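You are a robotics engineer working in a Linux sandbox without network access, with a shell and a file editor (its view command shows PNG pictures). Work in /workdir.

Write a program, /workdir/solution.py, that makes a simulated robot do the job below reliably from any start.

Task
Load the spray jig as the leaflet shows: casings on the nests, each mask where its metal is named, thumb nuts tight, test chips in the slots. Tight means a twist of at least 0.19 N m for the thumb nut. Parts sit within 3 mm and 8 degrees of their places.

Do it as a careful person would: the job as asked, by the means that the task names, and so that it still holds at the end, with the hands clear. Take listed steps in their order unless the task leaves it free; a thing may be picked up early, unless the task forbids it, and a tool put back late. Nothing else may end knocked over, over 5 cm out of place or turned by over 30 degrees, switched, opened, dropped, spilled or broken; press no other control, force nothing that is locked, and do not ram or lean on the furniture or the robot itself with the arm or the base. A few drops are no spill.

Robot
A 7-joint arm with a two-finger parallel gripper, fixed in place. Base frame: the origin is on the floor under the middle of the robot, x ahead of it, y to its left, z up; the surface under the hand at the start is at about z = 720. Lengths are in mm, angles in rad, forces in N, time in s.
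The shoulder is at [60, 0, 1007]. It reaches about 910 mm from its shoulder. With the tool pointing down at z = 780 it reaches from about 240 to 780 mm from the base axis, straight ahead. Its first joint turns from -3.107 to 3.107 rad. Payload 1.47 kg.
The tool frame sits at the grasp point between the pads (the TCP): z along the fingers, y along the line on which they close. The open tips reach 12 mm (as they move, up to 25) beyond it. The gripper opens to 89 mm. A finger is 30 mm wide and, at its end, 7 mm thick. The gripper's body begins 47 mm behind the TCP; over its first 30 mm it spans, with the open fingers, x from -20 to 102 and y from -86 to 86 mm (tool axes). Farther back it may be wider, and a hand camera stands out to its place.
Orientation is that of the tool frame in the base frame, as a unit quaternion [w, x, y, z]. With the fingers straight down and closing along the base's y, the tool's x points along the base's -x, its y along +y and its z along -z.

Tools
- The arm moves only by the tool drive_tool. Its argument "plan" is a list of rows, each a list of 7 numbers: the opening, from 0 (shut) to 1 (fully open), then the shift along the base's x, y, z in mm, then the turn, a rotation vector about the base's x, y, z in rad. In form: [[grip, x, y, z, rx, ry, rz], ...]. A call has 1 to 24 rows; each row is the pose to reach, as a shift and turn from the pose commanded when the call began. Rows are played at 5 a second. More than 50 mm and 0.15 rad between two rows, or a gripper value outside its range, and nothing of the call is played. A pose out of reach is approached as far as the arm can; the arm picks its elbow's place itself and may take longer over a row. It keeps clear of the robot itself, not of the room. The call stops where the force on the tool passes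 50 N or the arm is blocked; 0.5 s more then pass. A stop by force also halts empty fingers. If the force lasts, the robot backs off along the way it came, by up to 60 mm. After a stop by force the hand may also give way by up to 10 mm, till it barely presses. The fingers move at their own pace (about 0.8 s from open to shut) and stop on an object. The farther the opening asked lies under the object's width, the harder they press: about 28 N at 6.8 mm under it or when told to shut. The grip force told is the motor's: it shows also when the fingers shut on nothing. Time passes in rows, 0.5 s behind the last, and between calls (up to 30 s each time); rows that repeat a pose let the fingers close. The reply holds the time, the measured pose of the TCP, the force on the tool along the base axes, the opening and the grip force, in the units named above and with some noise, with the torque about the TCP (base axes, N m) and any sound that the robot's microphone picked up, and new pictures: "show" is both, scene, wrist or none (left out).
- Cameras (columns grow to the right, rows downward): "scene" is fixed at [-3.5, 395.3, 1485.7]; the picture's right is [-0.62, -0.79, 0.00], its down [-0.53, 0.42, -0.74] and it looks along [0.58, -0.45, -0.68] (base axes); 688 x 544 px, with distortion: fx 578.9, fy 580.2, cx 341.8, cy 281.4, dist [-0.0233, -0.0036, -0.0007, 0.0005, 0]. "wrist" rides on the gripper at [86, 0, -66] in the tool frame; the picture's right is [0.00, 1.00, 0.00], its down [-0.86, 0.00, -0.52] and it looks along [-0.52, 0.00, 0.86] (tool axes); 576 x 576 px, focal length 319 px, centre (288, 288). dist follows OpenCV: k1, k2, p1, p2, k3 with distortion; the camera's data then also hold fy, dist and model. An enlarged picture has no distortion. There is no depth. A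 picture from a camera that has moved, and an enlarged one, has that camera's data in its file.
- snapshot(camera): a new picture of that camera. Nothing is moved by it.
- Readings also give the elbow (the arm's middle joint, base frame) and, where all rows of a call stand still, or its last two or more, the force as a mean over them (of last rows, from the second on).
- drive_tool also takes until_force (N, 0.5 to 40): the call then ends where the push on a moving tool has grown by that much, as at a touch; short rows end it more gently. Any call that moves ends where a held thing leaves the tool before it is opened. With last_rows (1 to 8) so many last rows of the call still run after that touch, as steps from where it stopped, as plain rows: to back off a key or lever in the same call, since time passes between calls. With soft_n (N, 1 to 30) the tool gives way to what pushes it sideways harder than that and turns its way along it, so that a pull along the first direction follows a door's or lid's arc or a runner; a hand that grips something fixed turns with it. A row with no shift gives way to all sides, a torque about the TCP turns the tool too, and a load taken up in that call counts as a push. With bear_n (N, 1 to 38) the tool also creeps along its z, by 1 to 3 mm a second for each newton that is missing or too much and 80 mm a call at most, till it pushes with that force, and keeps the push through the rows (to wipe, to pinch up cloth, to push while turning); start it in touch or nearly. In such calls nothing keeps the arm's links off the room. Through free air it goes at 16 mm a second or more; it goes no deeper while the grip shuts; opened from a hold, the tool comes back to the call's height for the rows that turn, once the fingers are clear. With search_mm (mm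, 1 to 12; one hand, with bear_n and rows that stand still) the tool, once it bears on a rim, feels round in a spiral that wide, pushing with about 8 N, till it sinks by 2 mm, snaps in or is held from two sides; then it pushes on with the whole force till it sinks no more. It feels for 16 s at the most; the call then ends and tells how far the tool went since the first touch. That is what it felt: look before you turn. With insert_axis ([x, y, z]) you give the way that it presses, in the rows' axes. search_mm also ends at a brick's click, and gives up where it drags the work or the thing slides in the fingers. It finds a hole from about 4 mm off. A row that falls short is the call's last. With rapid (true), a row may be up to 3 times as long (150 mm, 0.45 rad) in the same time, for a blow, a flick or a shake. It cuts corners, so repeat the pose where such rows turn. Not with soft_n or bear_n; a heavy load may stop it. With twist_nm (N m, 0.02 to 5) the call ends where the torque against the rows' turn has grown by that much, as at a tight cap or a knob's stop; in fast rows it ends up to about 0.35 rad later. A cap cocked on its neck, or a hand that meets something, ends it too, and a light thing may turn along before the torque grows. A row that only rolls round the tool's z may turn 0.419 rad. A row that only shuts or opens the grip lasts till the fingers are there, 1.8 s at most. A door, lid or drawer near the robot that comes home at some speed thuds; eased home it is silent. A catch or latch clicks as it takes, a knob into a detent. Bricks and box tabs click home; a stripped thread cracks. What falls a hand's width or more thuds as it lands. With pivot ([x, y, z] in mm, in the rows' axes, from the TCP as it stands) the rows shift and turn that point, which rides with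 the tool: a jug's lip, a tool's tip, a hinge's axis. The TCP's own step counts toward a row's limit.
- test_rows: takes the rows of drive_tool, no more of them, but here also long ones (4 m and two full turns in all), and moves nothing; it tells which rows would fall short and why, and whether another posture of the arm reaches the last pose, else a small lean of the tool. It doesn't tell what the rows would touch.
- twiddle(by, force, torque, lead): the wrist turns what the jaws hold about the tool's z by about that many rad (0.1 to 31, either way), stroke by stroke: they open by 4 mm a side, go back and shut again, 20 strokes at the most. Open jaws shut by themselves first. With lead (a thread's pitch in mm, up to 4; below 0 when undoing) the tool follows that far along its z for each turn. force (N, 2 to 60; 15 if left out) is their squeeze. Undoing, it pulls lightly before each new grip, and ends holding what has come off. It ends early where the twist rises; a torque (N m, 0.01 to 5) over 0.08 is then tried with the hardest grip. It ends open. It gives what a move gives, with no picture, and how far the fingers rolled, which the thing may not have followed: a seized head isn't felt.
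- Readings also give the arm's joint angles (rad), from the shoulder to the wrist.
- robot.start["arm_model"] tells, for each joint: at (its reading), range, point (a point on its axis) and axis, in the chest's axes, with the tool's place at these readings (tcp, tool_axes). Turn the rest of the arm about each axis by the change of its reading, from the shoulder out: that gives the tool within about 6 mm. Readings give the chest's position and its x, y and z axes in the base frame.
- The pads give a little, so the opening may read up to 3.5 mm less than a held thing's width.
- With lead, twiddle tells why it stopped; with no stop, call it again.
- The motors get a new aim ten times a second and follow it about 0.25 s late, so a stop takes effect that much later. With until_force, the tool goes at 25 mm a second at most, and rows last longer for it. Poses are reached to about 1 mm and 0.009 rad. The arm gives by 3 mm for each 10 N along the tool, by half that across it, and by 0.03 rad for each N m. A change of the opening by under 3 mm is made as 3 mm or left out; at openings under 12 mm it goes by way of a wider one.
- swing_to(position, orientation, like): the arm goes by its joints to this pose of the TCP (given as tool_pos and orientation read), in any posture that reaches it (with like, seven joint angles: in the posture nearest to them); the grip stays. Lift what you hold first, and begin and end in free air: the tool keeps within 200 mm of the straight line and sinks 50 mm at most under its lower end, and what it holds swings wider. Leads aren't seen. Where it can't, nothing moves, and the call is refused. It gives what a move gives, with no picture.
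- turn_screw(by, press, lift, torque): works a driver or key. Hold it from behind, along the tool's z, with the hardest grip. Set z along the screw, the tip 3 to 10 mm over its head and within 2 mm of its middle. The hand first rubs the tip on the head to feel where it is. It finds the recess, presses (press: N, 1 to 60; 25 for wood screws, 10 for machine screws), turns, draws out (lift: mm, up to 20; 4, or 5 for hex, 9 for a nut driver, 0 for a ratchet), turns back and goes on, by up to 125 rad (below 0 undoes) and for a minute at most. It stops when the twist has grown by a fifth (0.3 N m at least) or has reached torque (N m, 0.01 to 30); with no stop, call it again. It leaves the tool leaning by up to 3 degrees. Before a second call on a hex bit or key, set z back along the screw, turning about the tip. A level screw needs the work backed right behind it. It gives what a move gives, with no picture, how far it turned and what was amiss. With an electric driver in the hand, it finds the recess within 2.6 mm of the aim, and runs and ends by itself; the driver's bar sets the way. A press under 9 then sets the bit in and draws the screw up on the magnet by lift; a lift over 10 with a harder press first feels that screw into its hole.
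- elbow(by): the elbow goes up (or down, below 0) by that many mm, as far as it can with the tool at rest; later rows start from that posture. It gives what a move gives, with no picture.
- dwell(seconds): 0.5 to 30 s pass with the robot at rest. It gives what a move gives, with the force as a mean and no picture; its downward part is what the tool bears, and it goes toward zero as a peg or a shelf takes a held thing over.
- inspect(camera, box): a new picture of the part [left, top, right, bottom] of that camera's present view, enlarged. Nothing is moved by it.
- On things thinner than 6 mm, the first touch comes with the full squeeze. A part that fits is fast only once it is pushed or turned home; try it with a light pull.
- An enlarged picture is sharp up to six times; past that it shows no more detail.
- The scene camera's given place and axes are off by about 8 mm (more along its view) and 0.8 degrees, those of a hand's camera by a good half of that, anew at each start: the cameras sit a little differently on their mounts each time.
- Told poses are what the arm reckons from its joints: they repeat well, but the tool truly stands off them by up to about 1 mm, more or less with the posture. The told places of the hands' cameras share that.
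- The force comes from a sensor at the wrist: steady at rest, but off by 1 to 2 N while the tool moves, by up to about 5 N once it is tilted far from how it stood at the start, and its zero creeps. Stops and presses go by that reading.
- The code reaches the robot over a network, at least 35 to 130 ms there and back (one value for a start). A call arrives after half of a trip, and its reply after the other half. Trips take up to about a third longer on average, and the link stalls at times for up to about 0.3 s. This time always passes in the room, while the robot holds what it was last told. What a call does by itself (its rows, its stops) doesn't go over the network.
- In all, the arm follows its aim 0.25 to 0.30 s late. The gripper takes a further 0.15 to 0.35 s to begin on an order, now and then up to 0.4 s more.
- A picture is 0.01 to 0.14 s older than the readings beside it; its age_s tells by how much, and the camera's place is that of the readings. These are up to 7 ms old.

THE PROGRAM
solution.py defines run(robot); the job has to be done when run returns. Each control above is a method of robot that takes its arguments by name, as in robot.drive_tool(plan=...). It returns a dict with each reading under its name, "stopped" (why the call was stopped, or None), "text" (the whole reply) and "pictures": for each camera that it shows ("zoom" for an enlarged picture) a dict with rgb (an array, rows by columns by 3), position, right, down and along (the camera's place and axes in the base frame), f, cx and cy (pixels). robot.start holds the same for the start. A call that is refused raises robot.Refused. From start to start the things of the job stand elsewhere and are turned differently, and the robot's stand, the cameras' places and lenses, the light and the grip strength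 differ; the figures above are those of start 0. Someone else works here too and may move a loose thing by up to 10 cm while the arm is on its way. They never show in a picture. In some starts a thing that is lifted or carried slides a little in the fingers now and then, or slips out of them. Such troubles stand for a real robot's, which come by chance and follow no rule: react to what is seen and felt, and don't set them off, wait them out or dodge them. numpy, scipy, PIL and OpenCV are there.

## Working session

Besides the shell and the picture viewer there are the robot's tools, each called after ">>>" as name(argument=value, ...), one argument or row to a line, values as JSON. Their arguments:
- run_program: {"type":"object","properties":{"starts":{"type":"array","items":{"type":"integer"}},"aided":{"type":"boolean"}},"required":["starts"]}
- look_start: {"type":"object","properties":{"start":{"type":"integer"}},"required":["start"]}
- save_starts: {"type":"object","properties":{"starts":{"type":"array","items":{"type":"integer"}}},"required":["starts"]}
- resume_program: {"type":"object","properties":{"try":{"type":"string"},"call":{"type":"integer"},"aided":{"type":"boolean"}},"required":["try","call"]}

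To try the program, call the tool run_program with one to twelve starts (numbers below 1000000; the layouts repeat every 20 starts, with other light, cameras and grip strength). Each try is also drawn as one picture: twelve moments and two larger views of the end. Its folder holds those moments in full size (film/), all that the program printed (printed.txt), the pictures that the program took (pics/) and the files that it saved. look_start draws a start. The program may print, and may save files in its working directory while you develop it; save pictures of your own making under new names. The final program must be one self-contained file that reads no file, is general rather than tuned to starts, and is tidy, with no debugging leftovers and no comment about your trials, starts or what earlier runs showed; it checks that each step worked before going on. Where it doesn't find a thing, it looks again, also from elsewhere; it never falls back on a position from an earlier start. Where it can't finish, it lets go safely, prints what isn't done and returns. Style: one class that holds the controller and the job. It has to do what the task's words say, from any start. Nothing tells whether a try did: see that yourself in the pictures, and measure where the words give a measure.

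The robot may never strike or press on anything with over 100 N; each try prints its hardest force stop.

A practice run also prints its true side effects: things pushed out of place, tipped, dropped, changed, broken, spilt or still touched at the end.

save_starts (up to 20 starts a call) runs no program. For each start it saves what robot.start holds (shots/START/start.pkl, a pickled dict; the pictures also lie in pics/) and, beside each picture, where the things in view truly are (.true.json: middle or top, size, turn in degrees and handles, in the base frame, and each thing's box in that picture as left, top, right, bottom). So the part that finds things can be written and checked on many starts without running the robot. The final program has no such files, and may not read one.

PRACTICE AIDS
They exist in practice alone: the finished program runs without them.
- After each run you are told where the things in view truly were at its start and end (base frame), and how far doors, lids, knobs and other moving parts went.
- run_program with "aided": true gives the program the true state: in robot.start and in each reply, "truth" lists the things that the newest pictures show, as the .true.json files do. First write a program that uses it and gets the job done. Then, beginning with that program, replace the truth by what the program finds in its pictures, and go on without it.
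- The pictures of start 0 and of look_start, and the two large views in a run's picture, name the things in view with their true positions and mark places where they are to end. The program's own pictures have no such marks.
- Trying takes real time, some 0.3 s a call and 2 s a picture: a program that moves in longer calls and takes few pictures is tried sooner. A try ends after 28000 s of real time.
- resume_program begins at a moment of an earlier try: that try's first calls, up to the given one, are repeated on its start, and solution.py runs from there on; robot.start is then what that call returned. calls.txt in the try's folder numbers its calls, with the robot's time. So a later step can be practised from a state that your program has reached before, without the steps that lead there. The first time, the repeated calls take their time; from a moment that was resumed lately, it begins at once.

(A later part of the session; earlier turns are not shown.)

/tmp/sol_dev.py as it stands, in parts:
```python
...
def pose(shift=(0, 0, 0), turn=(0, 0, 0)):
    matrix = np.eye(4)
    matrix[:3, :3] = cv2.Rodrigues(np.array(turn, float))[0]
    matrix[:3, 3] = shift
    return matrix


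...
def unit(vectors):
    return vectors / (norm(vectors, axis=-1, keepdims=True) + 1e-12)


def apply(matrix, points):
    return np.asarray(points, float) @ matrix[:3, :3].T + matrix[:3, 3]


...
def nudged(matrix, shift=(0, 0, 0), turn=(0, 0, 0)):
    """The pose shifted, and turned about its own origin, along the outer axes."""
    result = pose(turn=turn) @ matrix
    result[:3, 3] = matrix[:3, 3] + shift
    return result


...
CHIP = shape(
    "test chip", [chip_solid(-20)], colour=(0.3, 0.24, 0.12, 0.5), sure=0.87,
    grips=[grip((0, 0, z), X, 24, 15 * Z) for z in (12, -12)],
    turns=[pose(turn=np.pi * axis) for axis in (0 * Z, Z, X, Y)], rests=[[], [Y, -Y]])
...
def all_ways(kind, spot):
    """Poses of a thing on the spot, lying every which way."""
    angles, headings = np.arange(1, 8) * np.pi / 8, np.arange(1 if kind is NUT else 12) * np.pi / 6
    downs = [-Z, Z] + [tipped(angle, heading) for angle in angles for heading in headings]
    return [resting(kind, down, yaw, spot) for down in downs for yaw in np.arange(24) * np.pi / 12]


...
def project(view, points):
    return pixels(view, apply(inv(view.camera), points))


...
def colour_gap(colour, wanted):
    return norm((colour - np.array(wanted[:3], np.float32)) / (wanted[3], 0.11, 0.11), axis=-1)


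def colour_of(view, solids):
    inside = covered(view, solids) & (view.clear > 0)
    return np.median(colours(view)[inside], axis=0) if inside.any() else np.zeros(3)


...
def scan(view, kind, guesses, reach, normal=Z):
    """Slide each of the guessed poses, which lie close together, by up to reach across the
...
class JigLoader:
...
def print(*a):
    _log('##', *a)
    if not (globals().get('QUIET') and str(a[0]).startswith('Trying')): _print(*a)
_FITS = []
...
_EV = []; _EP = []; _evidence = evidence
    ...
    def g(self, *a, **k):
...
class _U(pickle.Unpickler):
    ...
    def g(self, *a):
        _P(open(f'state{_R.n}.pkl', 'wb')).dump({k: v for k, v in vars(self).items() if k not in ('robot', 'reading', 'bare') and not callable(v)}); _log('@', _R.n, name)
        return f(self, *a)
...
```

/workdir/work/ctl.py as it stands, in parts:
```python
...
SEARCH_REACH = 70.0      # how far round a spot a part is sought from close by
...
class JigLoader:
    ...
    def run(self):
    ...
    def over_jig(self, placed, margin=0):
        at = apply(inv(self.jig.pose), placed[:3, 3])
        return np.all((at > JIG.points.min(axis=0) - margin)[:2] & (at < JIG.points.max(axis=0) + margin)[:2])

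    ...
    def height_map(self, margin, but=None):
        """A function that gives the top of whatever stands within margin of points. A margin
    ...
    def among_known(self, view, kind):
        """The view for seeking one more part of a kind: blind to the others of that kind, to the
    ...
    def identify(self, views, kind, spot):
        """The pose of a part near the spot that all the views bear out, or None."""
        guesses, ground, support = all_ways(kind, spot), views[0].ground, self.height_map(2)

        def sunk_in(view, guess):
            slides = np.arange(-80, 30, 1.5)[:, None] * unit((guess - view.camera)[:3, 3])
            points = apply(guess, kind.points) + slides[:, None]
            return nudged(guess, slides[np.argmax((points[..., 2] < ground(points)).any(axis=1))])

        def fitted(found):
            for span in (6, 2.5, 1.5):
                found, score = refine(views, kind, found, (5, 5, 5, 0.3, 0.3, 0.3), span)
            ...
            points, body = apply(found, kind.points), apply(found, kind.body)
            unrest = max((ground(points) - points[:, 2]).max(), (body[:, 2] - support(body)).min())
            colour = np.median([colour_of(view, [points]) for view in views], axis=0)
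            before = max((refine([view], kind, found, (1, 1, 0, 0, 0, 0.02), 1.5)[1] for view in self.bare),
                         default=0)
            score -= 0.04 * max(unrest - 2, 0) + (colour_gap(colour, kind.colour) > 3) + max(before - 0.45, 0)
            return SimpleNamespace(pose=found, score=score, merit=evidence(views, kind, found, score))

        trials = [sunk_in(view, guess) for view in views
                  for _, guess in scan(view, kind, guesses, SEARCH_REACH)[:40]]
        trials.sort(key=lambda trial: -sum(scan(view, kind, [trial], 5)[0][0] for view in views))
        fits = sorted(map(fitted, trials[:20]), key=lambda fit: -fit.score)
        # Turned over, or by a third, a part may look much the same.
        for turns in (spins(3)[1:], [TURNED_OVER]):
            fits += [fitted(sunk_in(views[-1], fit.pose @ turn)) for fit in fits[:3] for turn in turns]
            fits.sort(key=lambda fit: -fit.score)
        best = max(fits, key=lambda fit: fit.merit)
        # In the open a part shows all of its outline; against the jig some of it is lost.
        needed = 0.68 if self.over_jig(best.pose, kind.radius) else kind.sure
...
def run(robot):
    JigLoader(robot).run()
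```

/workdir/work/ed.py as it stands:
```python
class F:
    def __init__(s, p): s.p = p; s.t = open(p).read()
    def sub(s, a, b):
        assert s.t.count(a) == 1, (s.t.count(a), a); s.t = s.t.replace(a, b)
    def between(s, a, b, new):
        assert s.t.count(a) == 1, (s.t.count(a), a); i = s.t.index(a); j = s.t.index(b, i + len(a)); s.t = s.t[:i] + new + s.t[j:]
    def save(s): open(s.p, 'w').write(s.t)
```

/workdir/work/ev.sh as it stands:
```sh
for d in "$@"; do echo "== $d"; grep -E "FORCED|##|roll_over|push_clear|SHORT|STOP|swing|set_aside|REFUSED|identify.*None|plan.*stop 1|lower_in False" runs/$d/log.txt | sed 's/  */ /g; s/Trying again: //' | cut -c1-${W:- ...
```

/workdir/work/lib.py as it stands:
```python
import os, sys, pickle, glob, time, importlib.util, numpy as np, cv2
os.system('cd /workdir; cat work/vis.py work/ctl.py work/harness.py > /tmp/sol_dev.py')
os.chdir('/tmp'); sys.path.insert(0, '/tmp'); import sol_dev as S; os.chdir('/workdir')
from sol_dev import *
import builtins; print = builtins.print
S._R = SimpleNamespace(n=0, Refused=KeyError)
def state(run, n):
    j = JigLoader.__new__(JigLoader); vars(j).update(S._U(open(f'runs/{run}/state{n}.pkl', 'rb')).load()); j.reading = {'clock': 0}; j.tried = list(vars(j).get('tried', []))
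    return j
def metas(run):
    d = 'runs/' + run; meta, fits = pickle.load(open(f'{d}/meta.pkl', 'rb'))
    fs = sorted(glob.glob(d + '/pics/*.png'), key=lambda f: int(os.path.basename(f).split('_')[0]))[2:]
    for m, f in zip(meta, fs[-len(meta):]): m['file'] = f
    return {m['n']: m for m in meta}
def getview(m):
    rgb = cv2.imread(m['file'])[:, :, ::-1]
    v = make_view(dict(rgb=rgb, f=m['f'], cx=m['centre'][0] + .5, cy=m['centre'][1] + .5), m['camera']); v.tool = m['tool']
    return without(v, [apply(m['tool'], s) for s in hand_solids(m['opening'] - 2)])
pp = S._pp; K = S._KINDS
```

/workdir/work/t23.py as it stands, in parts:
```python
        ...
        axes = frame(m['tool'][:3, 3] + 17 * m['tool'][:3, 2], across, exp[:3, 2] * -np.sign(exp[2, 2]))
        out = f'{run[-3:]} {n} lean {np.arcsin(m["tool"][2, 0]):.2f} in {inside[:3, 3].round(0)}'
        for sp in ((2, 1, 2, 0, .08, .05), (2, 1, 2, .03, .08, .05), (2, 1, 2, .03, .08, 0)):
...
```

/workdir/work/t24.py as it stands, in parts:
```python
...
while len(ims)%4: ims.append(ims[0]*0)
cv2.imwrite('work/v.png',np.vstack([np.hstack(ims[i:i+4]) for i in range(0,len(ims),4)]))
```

>>> run_program(
  starts=[130,131,132,133],
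)

```text
start 130: the program ran to its end; ended at 3159 s after 1197 calls; force stops 0; side effects: none; picture: runs/047_start130/film.png
truly, at the start (base frame, mm): white casing middle [725.0, 290.0, 735.0], turned -82.0 degrees; white casing middle [725.0, 220.0, 735.0], turned -100.0 degrees; white casing middle [655.0, 290.0, 735.0], turned -87.0 degrees; white casing middle [655.0, 220.0, 735.0], turned 82.0 degrees; white casing middle [585.0, 290.0, 735.0], turned 95.0 degrees; white casing middle [585.0, 220.0, 735.0], turned 86.0 degrees; brass spray mask middle [665.0, -402.0, 739.0], turned -88.0 degrees; steel spray mask middle [665.0, -487.0, 739.0], turned -92.0 degrees; copper spray mask middle [665.0, -317.0, 739.0], turned -89.0 degrees; test chip middle [510.0, 280.0, 751.0], turned -90.0 degrees; test chip middle [510.0, 230.0, 751.0], turned -90.0 degrees; thumb nut middle [540.0, -315.0, 736.0], turned -90.0 degrees; thumb nut middle [540.0, -377.0, 736.0], turned -90.0 degrees; thumb nut middle [540.0, -439.0, 736.0], turned -90.0 degrees; spray jig middle [625.0, -105.0, 747.0], turned -90.0 degrees; spray jig board middle [625.0, -95.0, 733.0], turned -90.0 degrees
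truly, at the end (base frame, mm): white casing middle [725.0, 290.0, 735.0], turned -82.0 degrees; white casing middle [725.0, 220.0, 735.0], turned -100.0 degrees; white casing middle [655.0, 290.0, 735.0], turned -87.0 degrees; white casing middle [655.0, 220.0, 735.0], turned 82.0 degrees; white casing middle [585.0, 290.0, 735.0], turned 95.0 degrees; white casing middle [585.0, 220.0, 735.0], turned 86.0 degrees; brass spray mask middle [629.0, -21.0, 749.0], turned -90.0 degrees; steel spray mask middle [630.0, -105.0, 749.0], turned -90.0 degrees; copper spray mask middle [630.0, -190.0, 749.0], turned -90.0 degrees; test chip middle [630.0, -242.0, 760.0], turned -180.0 degrees; test chip middle [564.0, -104.0, 744.0], turned -90.0 degrees; thumb nut middle [540.0, -315.0, 736.0], turned -90.0 degrees; thumb nut middle [540.0, -377.0, 736.0], turned -90.0 degrees; thumb nut middle [540.0, -439.0, 736.0], turned -90.0 degrees; spray jig middle [625.0, -105.0, 747.0], turned -90.0 degrees; spray jig board middle [625.0, -95.0, 733.0], turned -90.0 degrees
Giving up: the test chip is not as it was
Not done: test chip

start 131: the program ran to its end; ended at 8440 s after 3036 calls; force stops 0; side effects: none; picture: runs/047_start131/film.png
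truly, at the start (base frame, mm): white casing middle [725.0, 290.0, 735.0], turned -82.0 degrees; white casing middle [725.0, 220.0, 735.0], turned -100.0 degrees; white casing middle [655.0, 290.0, 735.0], turned -87.0 degrees; white casing middle [655.0, 220.0, 735.0], turned 82.0 degrees; white casing middle [585.0, 290.0, 735.0], turned 95.0 degrees; white casing middle [585.0, 220.0, 735.0], turned 86.0 degrees; brass spray mask middle [665.0, -402.0, 739.0], turned -88.0 degrees; steel spray mask middle [665.0, -487.0, 739.0], turned -92.0 degrees; copper spray mask middle [665.0, -317.0, 739.0], turned -89.0 degrees; test chip middle [510.0, 280.0, 751.0], turned -90.0 degrees; test chip middle [510.0, 230.0, 751.0], turned -90.0 degrees; thumb nut middle [540.0, -315.0, 736.0], turned -90.0 degrees; thumb nut middle [540.0, -377.0, 736.0], turned -90.0 degrees; thumb nut middle [540.0, -439.0, 736.0], turned -90.0 degrees; spray jig board middle [625.0, -95.0, 733.0], turned -90.0 degrees; spray jig middle [625.0, -105.0, 747.0], turned -90.0 degrees
truly, at the end (base frame, mm): white casing middle [725.0, 290.0, 735.0], turned -82.0 degrees; white casing middle [725.0, 220.0, 735.0], turned -100.0 degrees; white casing middle [655.0, 290.0, 735.0], turned -87.0 degrees; white casing middle [655.0, 220.0, 735.0], turned 82.0 degrees; white casing middle [585.0, 290.0, 735.0], turned 95.0 degrees; white casing middle [585.0, 220.0, 735.0], turned 86.0 degrees; brass spray mask middle [630.0, -20.0, 749.0], turned -90.0 degrees; steel spray mask middle [630.0, -105.0, 749.0], turned -90.0 degrees; copper spray mask middle [631.0, -190.0, 749.0], turned -90.0 degrees; test chip middle [627.0, -95.0, 765.0], turned -56.0 degrees; test chip middle [630.0,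 -242.0, 760.0], turned 180.0 degrees; thumb nut middle [540.0, -315.0, 736.0], turned -90.0 degrees; thumb nut middle [540.0, -377.0, 736.0], turned -90.0 degrees; thumb nut middle [540.0, -439.0, 736.0], turned -90.0 degrees; spray jig middle [625.0, -105.0, 747.0], turned -90.0 degrees; spray jig board middle [625.0, -95.0, 733.0], turned -90.0 degrees
Giving up: no test chip is in sight
Not done: test chip

start 132: the program ran to its end; ended at 787 s after 440 calls; force stops 0; side effects: none; picture: runs/047_start132/film.png
truly, at the start (base frame, mm): white casing middle [725.0, 290.0, 735.0], turned -82.0 degrees; white casing middle [725.0, 220.0, 735.0], turned -100.0 degrees; white casing middle [655.0, 290.0, 735.0], turned -87.0 degrees; white casing middle [655.0, 220.0, 735.0], turned 82.0 degrees; white casing middle [585.0, 290.0, 735.0], turned 95.0 degrees; white casing middle [585.0, 220.0, 735.0], turned 86.0 degrees; brass spray mask middle [665.0, -402.0, 739.0], turned -88.0 degrees; steel spray mask middle [665.0, -487.0, 739.0], turned -92.0 degrees; copper spray mask middle [665.0, -317.0, 739.0], turned -89.0 degrees; test chip middle [510.0, 280.0, 751.0], turned -90.0 degrees; test chip middle [510.0, 230.0, 751.0], turned -90.0 degrees; thumb nut middle [540.0, -315.0, 736.0], turned -90.0 degrees; thumb nut middle [540.0, -377.0, 736.0], turned -90.0 degrees; thumb nut middle [540.0, -439.0, 736.0], turned -90.0 degrees; spray jig middle [625.0, -105.0, 747.0], turned -90.0 degrees; spray jig board middle [625.0, -95.0, 733.0], turned -90.0 degrees
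truly, at the end (base frame, mm): white casing middle [725.0, 290.0, 735.0], turned -82.0 degrees; white casing middle [725.0, 220.0, 735.0], turned -100.0 degrees; white casing middle [655.0, 290.0, 735.0], turned -87.0 degrees; white casing middle [655.0, 220.0, 735.0], turned 82.0 degrees; white casing middle [585.0, 290.0, 735.0], turned 95.0 degrees; white casing middle [585.0, 220.0, 735.0], turned 86.0 degrees; brass spray mask middle [629.0, -19.0, 749.0], turned -90.0 degrees; steel spray mask middle [630.0, -105.0, 749.0], turned -90.0 degrees; copper spray mask middle [630.0, -190.0, 749.0], turned -90.0 degrees; test chip middle [632.0, 45.0, 747.0], turned -180.0 degrees; test chip middle [630.0, -243.0, 760.0], turned 180.0 degrees; thumb nut middle [540.0, -315.0, 736.0], turned -90.0 degrees; thumb nut middle [540.0, -377.0, 736.0], turned -90.0 degrees; thumb nut middle [540.0, -439.0, 736.0], turned -90.0 degrees; spray jig middle [625.0, -105.0, 747.0], turned -90.0 degrees; spray jig board middle [625.0, -95.0, 733.0], turned -90.0 degrees
The jig is loaded.

start 133: the program ran to its end; ended at 1995 s after 841 calls; force stops 0; side effects: none; picture: runs/047_start133/film.png
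truly, at the start (base frame, mm): white casing middle [725.0, 290.0, 735.0], turned -82.0 degrees; white casing middle [725.0, 220.0, 735.0], turned -100.0 degrees; white casing middle [655.0, 290.0, 735.0], turned -87.0 degrees; white casing middle [655.0, 220.0, 735.0], turned 82.0 degrees; white casing middle [585.0, 290.0, 735.0], turned 95.0 degrees; white casing middle [585.0, 220.0, 735.0], turned 86.0 degrees; brass spray mask middle [665.0, -402.0, 739.0], turned -88.0 degrees; steel spray mask middle [665.0, -487.0, 739.0], turned -92.0 degrees; copper spray mask middle [665.0, -317.0, 739.0], turned -89.0 degrees; test chip middle [510.0, 280.0, 751.0], turned -90.0 degrees; test chip middle [510.0, 230.0, 751.0], turned -90.0 degrees; thumb nut middle [540.0, -315.0, 736.0], turned -90.0 degrees; thumb nut middle [540.0, -377.0, 736.0], turned -90.0 degrees; thumb nut middle [540.0, -439.0, 736.0], turned -90.0 degrees; spray jig middle [625.0, -105.0, 747.0], turned -90.0 degrees; spray jig board middle [625.0, -95.0, 733.0], turned -90.0 degrees
truly, at the end (base frame, mm): white casing middle [725.0, 290.0, 735.0], turned -82.0 degrees; white casing middle [725.0, 220.0, 735.0], turned -100.0 degrees; white casing middle [655.0, 290.0, 735.0], turned -87.0 degrees; white casing middle [655.0, 220.0, 735.0], turned 82.0 degrees; white casing middle [585.0, 290.0, 735.0], turned 95.0 degrees; white casing middle [585.0, 220.0, 735.0], turned 86.0 degrees; brass spray mask middle [631.0, -20.0, 749.0], turned -90.0 degrees; steel spray mask middle [631.0, -105.0, 749.0], turned -90.0 degrees; copper spray mask middle [630.0, -190.0, 749.0], turned -90.0 degrees; test chip middle [630.0, -242.0, 760.0], turned -180.0 degrees; test chip middle [630.0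, 32.0, 760.0], turned 0.0 degrees; thumb nut middle [540.0, -315.0, 736.0], turned -90.0 degrees; thumb nut middle [540.0, -377.0, 736.0], turned -90.0 degrees; thumb nut middle [540.0, -439.0, 736.0], turned -90.0 degrees; spray jig middle [625.0, -105.0, 747.0], turned -90.0 degrees; spray jig board middle [625.0, -95.0, 733.0], turned -90.0 degrees
The jig is loaded.
```

```bash
cd /workdir; cat work/vis.py work/ctl.py > solution.py; tail -32 runs/047_start132/log.txt | sed 's/  */ /g' | cut -c1-170; echo ==130; W=150 sh work/ev.sh 047_start130 | grep -v swing | cut -c1-130 | awk 'NR<=26'; echo ==131;  W=130 sh work/ev.sh 047_start131 | grep -v swing | head -16
```

```text
741/398 see_in_hand [-0.82 -0.09 1.38 -1.15 0.66 -0.51] [0.99 0.8 0.47 0.93 0.95]
741/399 follow [-0.16 0.28 0.04 0. 0. -0.06] [0.8 0.8]
745/402 feel_to [-0.36 -0.01 16.58] [0.0, 0.2, 1.0]
745/402 lower_in False [-0.36 -0.01 14.08] [0.0, 0.2, 1.0]
746/404 see_in_hand [-1.85 0.2 3.05 0.22 1.54 0.41] [0.99 0.77 0.93 0.89 0.94]
746/405 follow [0.09 0.19 0.03 0. 0. 0.03] [0.78 0.78]
750/408 feel_to [-0.22 -0.12 12.82] [0.6, -0.2, 0.5]
752/409 drive SHORT [ 0.8 -5.1 -3.1 -0.44 0.41 0.55] [0.864, 0.81, -0.73, 1.689, -0.061, 0.941, 1.868] [0.0, 1.2, 4.4] clock: 752.1 | tool_pos: [628.8, 50.6, 798.3] | ori
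754/410 lower_in False [ 0.58 -5.32 6.92] [1.9, 1.1, 2.0]
754/412 see_in_hand [ 1.24 2.06 -1.83 -4.75 -3.11 -1.49] [0.99 0.96 0.99 0.96 0.94]
754/413 follow [-0.03 -0.29 -0.07 0. 0. 0.11] [0.72 0.73]
758/416 feel_to [-0.81 -0.14 15.27] [0.1, 0.0, 0.7]
758/416 lower_in False [-0.81 -0.14 12.77] [0.1, 0.0, 0.7]
759/418 see_in_hand [ 0.03 -0.58 0.89 0.82 1.79 0.99] [0.93 0.91 0.89 0.86 0.96]
759/419 follow [-0.26 -0.22 -0.11 0. 0. -0.14] [0.74 0.74]
763/422 feel_to [ 0.6 0.42 14.61] [0.3, 0.0, 0.6]
765/423 drive SHORT [ 1.1 -6.2 -2.1 -0.22 0.14 -0.39] [0.913, 0.792, -0.761, 1.761, -0.096, 0.848, 1.922] [0.5, 0.9, 6.4] clock: 765.4 | tool_pos: [629.6, 51.9, 798.8] | 
767/424 lower_in False [ 1.3 -5.78 10.11] [1.3, -0.2, 2.9]
768/426 see_in_hand [ 0.64 3.03 -0.6 -1.83 -1.39 -1.09] [0.93 0.93 0.93 0.94 0.95]
768/427 follow [-0.02 0.59 -0.11 0. 0. 0.05] [0.67 0.67]
773/430 lower_in True [-0.59 0.41 -2.77] [0.2, 0.9, 0.4]
776/433 sits True [-0.11 -0.81 0.07 -0.55 0.03 -0.07] [0.88]
781/435 swing [1.068, 0.534, -0.915, 1.698, -0.227, 1.121, 1.887] -> [-0.279, -0.051, 0.089, 2.168, 0.093, 0.731, -0.248]
783/437 follow [-0.28 -0.32 0.46 0. 0. -0.12] [0.95 0.95]
783/437 sits True [ 0.7 0.23 0.21 -0.91 0.27 -0.11] [0.99]
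783/437 sits True [-0.72 0.35 0.92 0.49 -0.09 -0.04] [0.97]
783/437 sits True [-0.52 -0.3 0.42 -0.42 0.15 -0.12] [1.]
783/437 sits True [-0.05 -0.48 0.61 2.25 0.06 0.55] [0.91]
783/437 sits True [-0.59 -0.89 -0.2 -0.13 -0.17 -0.16] [0.59]
783/437 check_jig [-0.26, 0.009, 0.072, 2.463, 0.344, 0.239, -0.506]
## The jig is loaded.
cpu 132
==130
== 047_start130
FORCED test chip [590.1 -83. 797.4 -8.8 -0.1 116.3]
## forced drop
192/120 identify test chip [590. -83. 738.] None [0.41 0.3 0.28 0.27 0.26 0.24]
244/134 identify test chip [ 474. -440. 738.] None [0.78 0.63 0.54 0.53 0.52 0.51]
262/140 identify test chip [709. 325. 738.] None [0.55 0.54 0.53 0.51 0.5 0.49]
279/146 identify test chip [651. 325. 738.] None [0.65 0.63 0.61 0.6 0.59 0.55]
297/152 identify test chip [ 630. -205. 738.] None [0.34 0.31 0.3 0.29 0.25 0.23]
313/158 identify test chip [ 631. -105. 738.] None [0.26 0.23 0.22 0.21 0.2 0.19]
332/166 identify test chip [630. -5. 738.] None [0.45 0.44 0.41 0.35 0.32 0.25]
381/182 identify test chip [ 467. -470. 738.] None [0.81 0.8 0.73 0.63 0.53 0.43]
399/189 identify test chip [643. 326. 738.] None [0.59 0.58 0.57 0.56 0.55 0.54]
416/195 identify test chip [492. 326. 738.] None [0.57 0.56 0.55 0.48 0.42 0.39]
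434/201 identify test chip [ 631. -205. 738.] None [0.37 0.34 0.24 0.23 0.22 0.2 ]
450/207 identify test chip [ 631. -105. 738.] None [ 0.05 0.03 0.02 0.01 -0.72 -0.75]
466/213 identify test chip [631. -6. 738.] None [0.52 0.5 0.45 0.35 0.29 0.24]
516/229 identify test chip [776. 117. 738.] None [0.49 0.42 0.26 0.22 0.18 0.17]
534/235 identify test chip [ 775. -350. 738.] None [0.5 0.48 0.47 0.4 0.39 0.35]
551/241 identify test chip [747. 326. 738.] None [0.48 0.47 0.45 0.44 0.43 0.41]
571/249 identify test chip [ 630. -204. 738.] None [0.4 0.37 0.35 0.34 0.32 0.31]
587/255 identify test chip [ 631. -105. 738.] None [ 0.23 0.18 0.14 0.12 0.08 -0.76]
604/261 identify test chip [630. -5. 738.] None [0.32 0.26 0.24 0.23 0.22 0.21]
FORCED test chip [ 576.8 -236.1 789.5 -6.7 0.1 89. ]
## forced drop
651/286 plan test chip [ 563.9 -247.2 739.4 90. -0. 89.7] -> [ 497. -238.4 729.5 90. 0. 120. ] stop 1 24 [ 0. 0. -12.] in [12. 0. 
## the test chip was set down to be gripped anew
==131
== 047_start131
FORCED test chip [610.2 -32.3 796.5 -8.5 0.1 100.3]
## forced drop
FORCED test chip [ 710.6 -104.8 787.8 26.7 -0.5 83. ]
## forced drop
246/146 plan test chip [ 739.1 -136.4 729.1 -90. 0. -117. ] -> [ 660.7 120.2 729.1 -90. 0. -120. ] stop 1 24 [ 0. 0. -12.] in [18.
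## the test chip was set down to be gripped anew
## the test chip does not sit right
FORCED test chip [649.2 -82.8 796.9 -6.1 -0. 98.2]
## forced drop
394/236 identify test chip [649. -83. 738.] None [0.31 0.27 0.22 0.2 0.15 0.05]
447/250 identify test chip [ 470. -444. 738.] None [0.63 0.62 0.61 0.6 0.58 0.54]
465/256 identify test chip [716. 326. 738.] None [0.58 0.57 0.56 0.55 0.53 0.51]
481/262 identify test chip [595. 326. 738.] None [0.61 0.47 0.43 0.42 0.4 0.36]
499/268 identify test chip [ 630. -205. 738.] None [0.38 0.29 0.27 0.26 0.25 0.2 ]
515/274 identify test chip [ 630. -105. 738.] None [0.39 0.38 0.37 0.36 0.35 0.34]
```

>>> run_program(
  starts=[72],
)

```text
start 72: the program ran to its end; ended at 1365 s after 555 calls; force stops 0; side effects: none; picture: runs/048_start72/film.png
truly, at the start (base frame, mm): white casing middle [725.0, 290.0, 735.0], turned -82.0 degrees; white casing middle [725.0, 220.0, 735.0], turned -100.0 degrees; white casing middle [655.0, 290.0, 735.0], turned -87.0 degrees; white casing middle [655.0, 220.0, 735.0], turned 82.0 degrees; white casing middle [585.0, 290.0, 735.0], turned 95.0 degrees; white casing middle [585.0, 220.0, 735.0], turned 86.0 degrees; brass spray mask middle [665.0, -402.0, 739.0], turned -88.0 degrees; steel spray mask middle [665.0, -487.0, 739.0], turned -92.0 degrees; copper spray mask middle [665.0, -317.0, 739.0], turned -89.0 degrees; test chip middle [510.0, 280.0, 751.0], turned -90.0 degrees; test chip middle [510.0, 230.0, 751.0], turned -90.0 degrees; thumb nut middle [540.0, -315.0, 736.0], turned -90.0 degrees; thumb nut middle [540.0, -377.0, 736.0], turned -90.0 degrees; thumb nut middle [540.0, -439.0, 736.0], turned -90.0 degrees; spray jig middle [625.0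, -105.0, 747.0], turned -90.0 degrees; spray jig board middle [625.0, -95.0, 733.0], turned -90.0 degrees
truly, at the end (base frame, mm): white casing middle [657.0, -105.0, 750.0], turned -91.0 degrees; white casing middle [658.0, -20.0, 750.0], turned -91.0 degrees; white casing middle [657.0, -190.0, 750.0], turned -89.0 degrees; white casing middle [602.0, -20.0, 750.0], turned 90.0 degrees; white casing middle [602.0, -105.0, 750.0], turned 89.0 degrees; white casing middle [602.0, -190.0, 750.0], turned 90.0 degrees; brass spray mask middle [629.0, -20.0, 749.0], turned -91.0 degrees; steel spray mask middle [630.0, -105.0, 749.0], turned -90.0 degrees; copper spray mask middle [630.0, -190.0, 749.0], turned -91.0 degrees; test chip middle [630.0, 33.0, 760.0], turned 0.0 degrees; test chip middle [629.0, -242.0, 760.0], turned 180.0 degrees; thumb nut middle [629.0, -190.0, 768.0], turned -149.0 degrees; thumb nut middle [630.0, -105.0, 768.0], turned -77.0 degrees; thumb nut middle [630.0, -20.0, 768.0], turned -138.0 degrees; spray jig middle [625.0, -105.0, 747.0], turned -90.0 degrees; spray jig board middle [625.0, -95.0, 733.0], turned -90.0 degrees
Trying again: the thumb nut did not screw down
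Trying again: the thumb nut had to be pushed clear to be gripped
Trying again: the thumb nut was set down to be gripped anew
Trying again: the thumb nut was set down to be gripped anew
The jig is loaded.
```

```bash
cd /workdir/work && python3 - <<'E'
from lib import *
ims=[]
def crop(run,n,p,R=70):
    M=metas(run); n=min(M,key=lambda k:abs(k-n)); m=M[n]; im=cv2.imread(m['file']); v=getview(m); x,y=project(v,np.array(p,float)).astype(int).clip(0,575)
    pad=cv2.copyMakeBorder(im,R,R,R,R,0); c=cv2.resize(pad[y:y+2*R,x:x+2*R],(360,360),interpolation=cv2.INTER_CUBIC); cv2.putText(c,f'{run[-3:]} {n}',(5,20),0,.6,(0,255,255),2); ims.append(c)
for n in (413,427,433,437): crop('047_start132',n,(631,38,755),90)
for n in (116,118,120,156): crop('047_start130',n,(564,-104,744),90)
for n in (232,234,236,274): crop('047_start131',n,(627,-95,765),90)
cv2.imwrite('work/v.png',np.vstack([np.hstack(ims[i:i+4]) for i in range(0,len(ims),4)]))
E
cd ..; W=130 sh work/ev.sh 047_start130 | grep -v -E "swing|None" | tail -n +5 | head -14; tail -12 runs/047_start130/log.txt | sed 's/  */ /g' | cut -c1-170
```

```text
## forced drop
651/286 plan test chip [ 563.9 -247.2 739.4 90. -0. 89.7] -> [ 497. -238.4 729.5 90. 0. 120. ] stop 1 24 [ 0. 0. -12.] in [12. 0. 
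## the test chip was set down to be gripped anew
## no test chip is in sight
## no test chip is in sight
## no test chip is in sight
## no test chip is in sight
## no test chip is in sight
## the test chip is not as it was
## the test chip is not as it was
## the test chip is not as it was
## the test chip is not as it was
## the test chip is not as it was
## the test chip is not as it was
@ 1183 recover
3146/1192 follow [-0.15 -0.15 -0.16 0. 0. 0.05] [0.8 0.8]
3146/1192 identify test chip [ 565. -104. 738.] [ 565.1 -103.7 746.1 -139.6 0. 90.2] [0.98 0.97 0.96 0.9 0.89 0.88]
3146/1192 laid_to_rest [ 565.1 -103.7 746.1 -139.6 0. 90.2] []
3146/1192 search_near test chip True (array([ 565.1, -103.7, 746.1, -139.6, 0. , 90.2]), False)
@ 1192 transfer
3146/1192 plan test chip [ 565.1 -103.7 746.1 -139.6 0. 90.2] -> [ 630.4 31.8 759.9 -180. 0. -180. ] stop 0 24 [ 0. 0. -12.] in [ 8.4 0. 26.3] head/lean [(0.0, -0.4), (1.
 see_again failed [np.float64(0.46), np.float64(0.46)]
## Trying again: the test chip is not as it was
## Giving up: the test chip is not as it was
## Not done: test chip
cpu 1108
```

View /workdir/work/v.png

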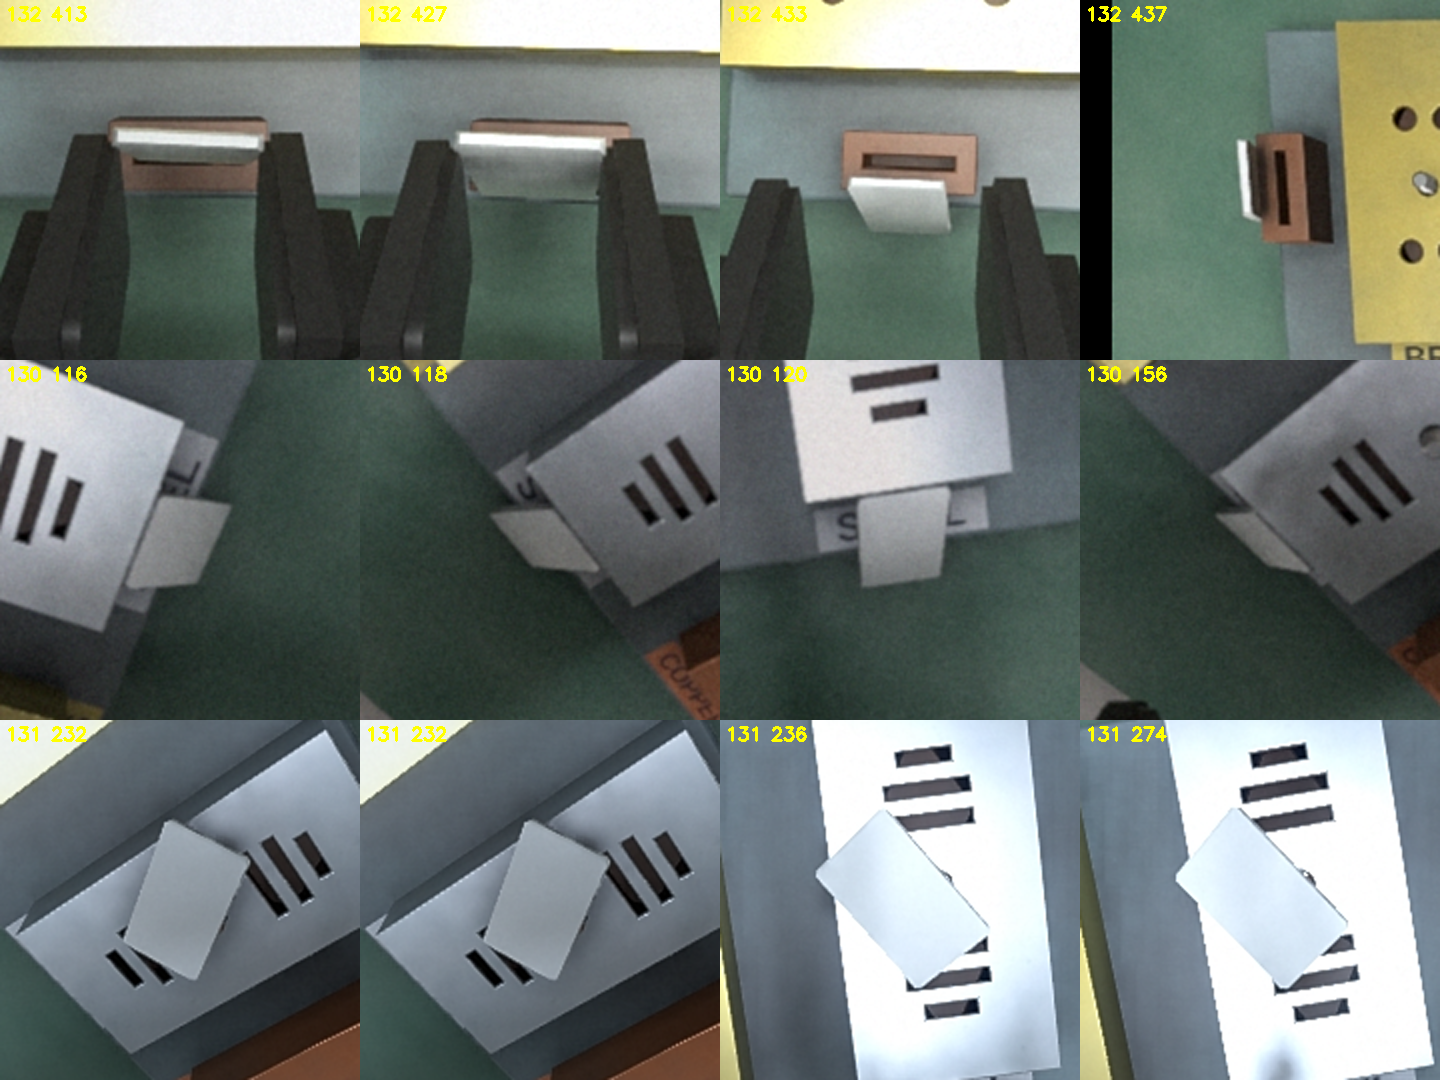

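```bash
cd /workdir/work && cat > t25.py <<'E'
from lib import *
def setup(run, n0, ns):
    j=state(run,n0); M=metas(run); j.bare=[]
    first=[getview(M[n]) for n in sorted(M) if 20<n<40 and M[n]['tool'][2,3]>950][-3:]
    j.jig.pose=M[ns[-1]]['jig']
    return j,[j.among_known(getview(M[n]),CHIP) for n in ns],first
if __name__=='__main__':
  for run,ns,spot,true in (('047_start130',(116,118,120),(590,-83,738),(565.1,-103.7,746.1)),('047_start131',(232,234,236),(649,-83,738),(627,-95,765))):
    st=sorted(int(f.split('state')[1][:-4]) for f in glob.glob(f'runs/{run}/state*.pkl')); n0=max(s for s in st if s<=ns[0])
    M=metas(run); ns=[k for k in sorted(M) if k<=ns[-1]][-3:]
    j,V,first=setup(run,n0,ns); spot=np.array(spot,float); t=time.time()
    S._EV.clear(); S._EP.clear(); S._FITS.clear(); r=j.identify(V,CHIP,spot); print(run,ns,r is not None and pp(r),round(time.time()-t))
    raw=[f[3] for f in S._FITS][2::3]
    for s,p,w in sorted(zip(S._EV,S._EP,raw),key=lambda e:-e[2])[:4]:
        pts=apply(p,CHIP.points); print('  ',round(s,2),round(w,2),pp(p),[colour_of(v,[pts]).round(2) for v in V],[round(float(colour_gap(colour_of(v,[pts]),CHIP.colour)),1) for v in V])
    for v in V:
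        res=scan(v,CHIP,all_ways(CHIP,spot),70); u=project(v,np.array(true))
        near=[(i,round(float(s),2)) for i,(s,g) in enumerate(res) if norm(project(v,g[:3,3])-u)<12][:3]; print('   scan',round(float(res[0][0]),2),round(float(res[39][0]),2),near)
E
python3 t25.py 2>&1 | cut -c1-250; cd ..; awk 'NR>=330 && NR<=372' runs/048_start72/calls.txt | awk '{printf "%s:%s:%s ", $1,$2,substr($4,1,5)}'; ls runs/048_start72/pics | grep png | sed -n '70,110p' | tr '\n' ' '
```

```text
047_start130 [116, 118, 120] False 5
   -0.31 0.69 [ 574.3  -22.9  757.  -161.4   -7.1   88. ] [array([-0.42,  0.38, -0.3 ], dtype=float32), array([ 0.18,  0.37, -0.21], dtype=float32), array([ 0.05,  0.35, -0.26], dtype=float32)] [4.3, 3.2, 3.6]
   -1.19 0.65 [567.2 -20.5 728.9  56.4 -81.7  34.5] [array([-0.5 ,  0.38, -0.32], dtype=float32), array([ 0.19,  0.36, -0.21], dtype=float32), array([ 0.05,  0.34, -0.27], dtype=float32)] [4.5, 3.2, 3.7]
   -1.95 0.62 [573.3 -19.6 729.2  91.8  61.8   1.4] [array([-0.38,  0.37, -0.34], dtype=float32), array([ 0.92,  0.31, -0.14], dtype=float32), array([-0.05,  0.34, -0.23], dtype=float32)] [4.6, 2.8, 3.4]
   0.23 0.53 [ 603.  -105.   789.7    2.3   -0.7  -90.2] [array([0.47, 0.25, 0.15], dtype=float32), array([-0.12,  0.26,  0.14], dtype=float32), array([0.53, 0.26, 0.15], dtype=float32)] [0.5, 0.9, 0.6]
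   scan 0.88 0.73 [(97, 0.6), (105, 0.6), (149, 0.57)]
   scan 0.82 0.66 [(89, 0.59), (92, 0.59), (99, 0.58)]
   scan 0.87 0.72 [(59, 0.62), (62, 0.61), (64, 0.61)]
047_start131 [230, 232, 236] False 5
   -0.09 0.29 [684.6 -24.  747.1 177.5 -56.8  91.9] [array([-0.63,  0.14,  0.14], dtype=float32), array([-0.2 ,  0.21,  0.12], dtype=float32), array([ 0.28,  0.36, -0.33], dtype=float32)] [2.1, 1.0, 4.2]
   0.05 0.28 [ 683.1  -32.9  780.  -173.1   87.7   97.1] [array([-0.26,  0.03,  0.01], dtype=float32), array([-0.12,  0.21,  0.12], dtype=float32), array([-0.  ,  0.03,  0.01], dtype=float32)] [2.4, 0.9, 2.2]
   -0.81 0.19 [673.6 -27.5 761.7 -78.5  12.2   3.1] [array([ 0.05,  0.36, -0.41], dtype=float32), array([ 0.86,  0.32, -0.07], dtype=float32), array([ 0.31,  0.37, -0.35], dtype=float32)] [5.0, 2.2, 4.4]
   -0.86 0.14 [ 660.5 -153.5  765.2  -60.4  -62.7   55.1] [array([-0.11,  0.22,  0.15], dtype=float32), array([-1.22,  0.77, -0.29], dtype=float32), array([-0.78,  0.63, -0.09], dtype=float32)] [0.9, 6.8, 4.6]
   scan 0.85 0.7 [(85, 0.63), (121, 0.6), (137, 0.59)]
   scan 0.8 0.69 [(8, 0.75), (9, 0.75), (10, 0.75)]
   scan 0.87 0.67 [(366, 0.44), (397, 0.44), (423, 0.43)]
330:671.3:snaps 331:674.6:drive 332:674.7:snaps 333:693.4:drive 334:694.4:drive 335:696.7:drive 336:697.9:drive 337:702.6:drive 338:704.4:drive 339:705.5:drive 340:707.0:drive 341:708.4:drive 342:710.6:drive 343:713.3:drive 344:713.4:snaps 345:717.7:drive 346:717.8:snaps 347:720.9:drive 348:721.0:snaps 349:727.2:drive 350:727.4:snaps 351:730.2:drive 352:730.3:snaps 353:731.4:drive 354:733.0:drive 355:734.3:drive 356:736.3:drive 357:737.9:drive 358:739.2:drive 359:741.3:drive 360:742.3:drive 361:743.6:drive 362:744.6:drive 363:744.8:inspe 364:745.9:drive 365:746.8:drive 366:749.0:drive 367:750.4:drive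 368:751.9:drive 369:753.3:drive 370:754.4:drive 371:756.0:drive 372:757.7:drive 421_wrist.png 423_wrist.png 425_wrist.png 427_wrist.png 430_wrist.png 440_zoom.png 450_wrist.png 452_wrist.png 454_wrist.png 456_wrist.png 459_wrist.png 479_zoom.png 480_wrist.png 505_wrist.png 509_wrist.png 525_zoom.png 526_wrist.png 558_wrist.png 560_wrist.png 562_wrist.png 576_zoom.png 577_wrist.png 583_wrist.png 586_wrist.png 600_zoom.png 601_wrist.png 607_wrist.png 609_wrist.png 
```

```bash
cd /workdir && cp work/ctl.py work/ctl_048.py && cat > /tmp/e3.py <<'E'
import sys; sys.path.insert(0,'work')
from ed import F
f=F('work/ctl.py')
f.sub('''        guesses, ground, support = all_ways(kind, spot), views[0].ground, self.height_map(2)
''','''        ground, support = views[0].ground, self.height_map(2)
        ways = all_ways(kind, spot)

        def sightings(view, rise):
            # Seen edge on, a chip would match any pair of lines.
            gaze = unit(spot - view.camera[:3, 3])
            guesses = [nudged(way, rise * Z) for way in ways if kind is not CHIP or abs(way[:3, 1] @ gaze) > 0.5]
            return [sunk_in(view, guess) for _, guess in scan(view, kind, guesses, SEARCH_REACH)[:40]]
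''')
f.sub('''        trials = [sunk_in(view, guess) for view in views
                  for _, guess in scan(view, kind, guesses, SEARCH_REACH)[:40]]
''','''        # Over the jig, a part may lie as high as on top of a mask.
        rises = (0, 25) if self.over_jig(pose(spot), SEARCH_REACH) else (0,)
        trials = [trial for view, rise in product(views, rises) for trial in sightings(view, rise)]
''')
f.save()
E
python3 /tmp/e3.py; cd work; sed -i 's/^    for v in V:$/    for v in V[:0]:/; s/\[:4\]:/[:2]:/; s/\[colour_of(v,\[pts\]).round(2) for v in V\],//' t25.py; python3 t25.py 2>&1 | cut -c1-200; cd ..; grep -n "twiddle" runs/048_start72/calls.txt | head -20 | tr '\n' ' '; ls runs/048_start72/pics | grep png | sed -n '48,70p' | tr '\n' ' '
```

```text
047_start130 [116, 118, 120] [ 565.1 -103.7  745.5   40.2   -0.6   90.5] 5
   0.98 0.98 [ 565.1 -103.7  745.5   40.2   -0.6   90.5] [0.2, 0.6, 0.2]
   0.98 0.98 [ 565.1 -103.7  745.4   40.2   -0.7   90.5] [0.2, 0.6, 0.2]
047_start131 [230, 232, 236] [627.  -95.  766.   91.4 -18.  -55.8] 5
   0.95 0.95 [627.  -95.  766.   91.4 -18.  -55.8] [0.5, 0.4, 0.7]
   0.95 0.95 [627.  -95.  766.   88.5  18.  124.1] [0.5, 0.4, 0.7]
264:264 446.6 s twiddle 266:266 510.3 s twiddle 268:268 545.4 s twiddle 274:274 570.3 s twiddle 323:323 659.5 s twiddle 439:439 928.5 s twiddle 441:441 991.2 s twiddle 443:443 1025.9 s twiddle 482:482 1149.4 s twiddle 484:484 1212.2 s twiddle 486:486 1247.0 s twiddle 492:492 1272.7 s twiddle 266_zoom.png 267_wrist.png 274_wrist.png 276_wrist.png 279_wrist.png 292_zoom.png 293_wrist.png 327_wrist.png 330_wrist.png 347_zoom.png 348_wrist.png 357_zoom.png 358_wrist.png 373_wrist.png 375_wrist.png 378_wrist.png 391_wrist.png 393_wrist.png 395_wrist.png 397_wrist.png 399_wrist.png 410_zoom.png 421_wrist.png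 
```

```bash
cd /workdir && awk 'NR>=284 && NR<=326' runs/048_start72/calls.txt | awk '{printf "%s:%s:%s ", $1,$2,substr($4,1,5)}'; python3 - <<'E'
import cv2,numpy as np
d='runs/048_start72/pics/'
ims=[]
for n in ('292_zoom','330_wrist','347_zoom','348_wrist','357_zoom','358_wrist','373_wrist','378_wrist'):
    im=cv2.imread(d+n+'.png')
    if 'wrist' in n and n<'36': im=im[200:500,138:438]
    im=cv2.resize(im,(360,360),interpolation=cv2.INTER_AREA); cv2.putText(im,n,(5,20),0,.6,(0,255,255),2); ims.append(im)
cv2.imwrite('work/v.png',np.vstack([np.hstack(ims[:4]),np.hstack(ims[4:])]))
E
```

```text
284:585.0:snaps 285:587.3:drive 286:588.3:drive 287:588.4:snaps 288:589.5:drive 289:591.4:drive 290:592.6:drive 291:594.9:drive 292:596.6:drive 293:597.8:drive 294:599.9:drive 295:601.5:drive 296:602.9:drive 297:604.2:drive 298:605.6:drive 299:608.1:drive 300:609.1:drive 301:610.5:drive 302:611.6:drive 303:611.7:inspe 304:611.9:snaps 305:613.2:drive 306:614.3:drive 307:616.3:drive 308:618.0:drive 309:620.2:drive 310:622.7:drive 311:624.8:drive 312:625.8:drive 313:625.9:inspe 314:626.1:snaps 315:627.4:drive 316:628.4:drive 317:630.1:drive 318:631.8:drive 319:634.0:drive 320:636.5:drive 321:637.9:drive 322:639.2:drive 323:659.5:twidd 324:661.0:drive 325:662.2:drive 326:664.3:drive 
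```

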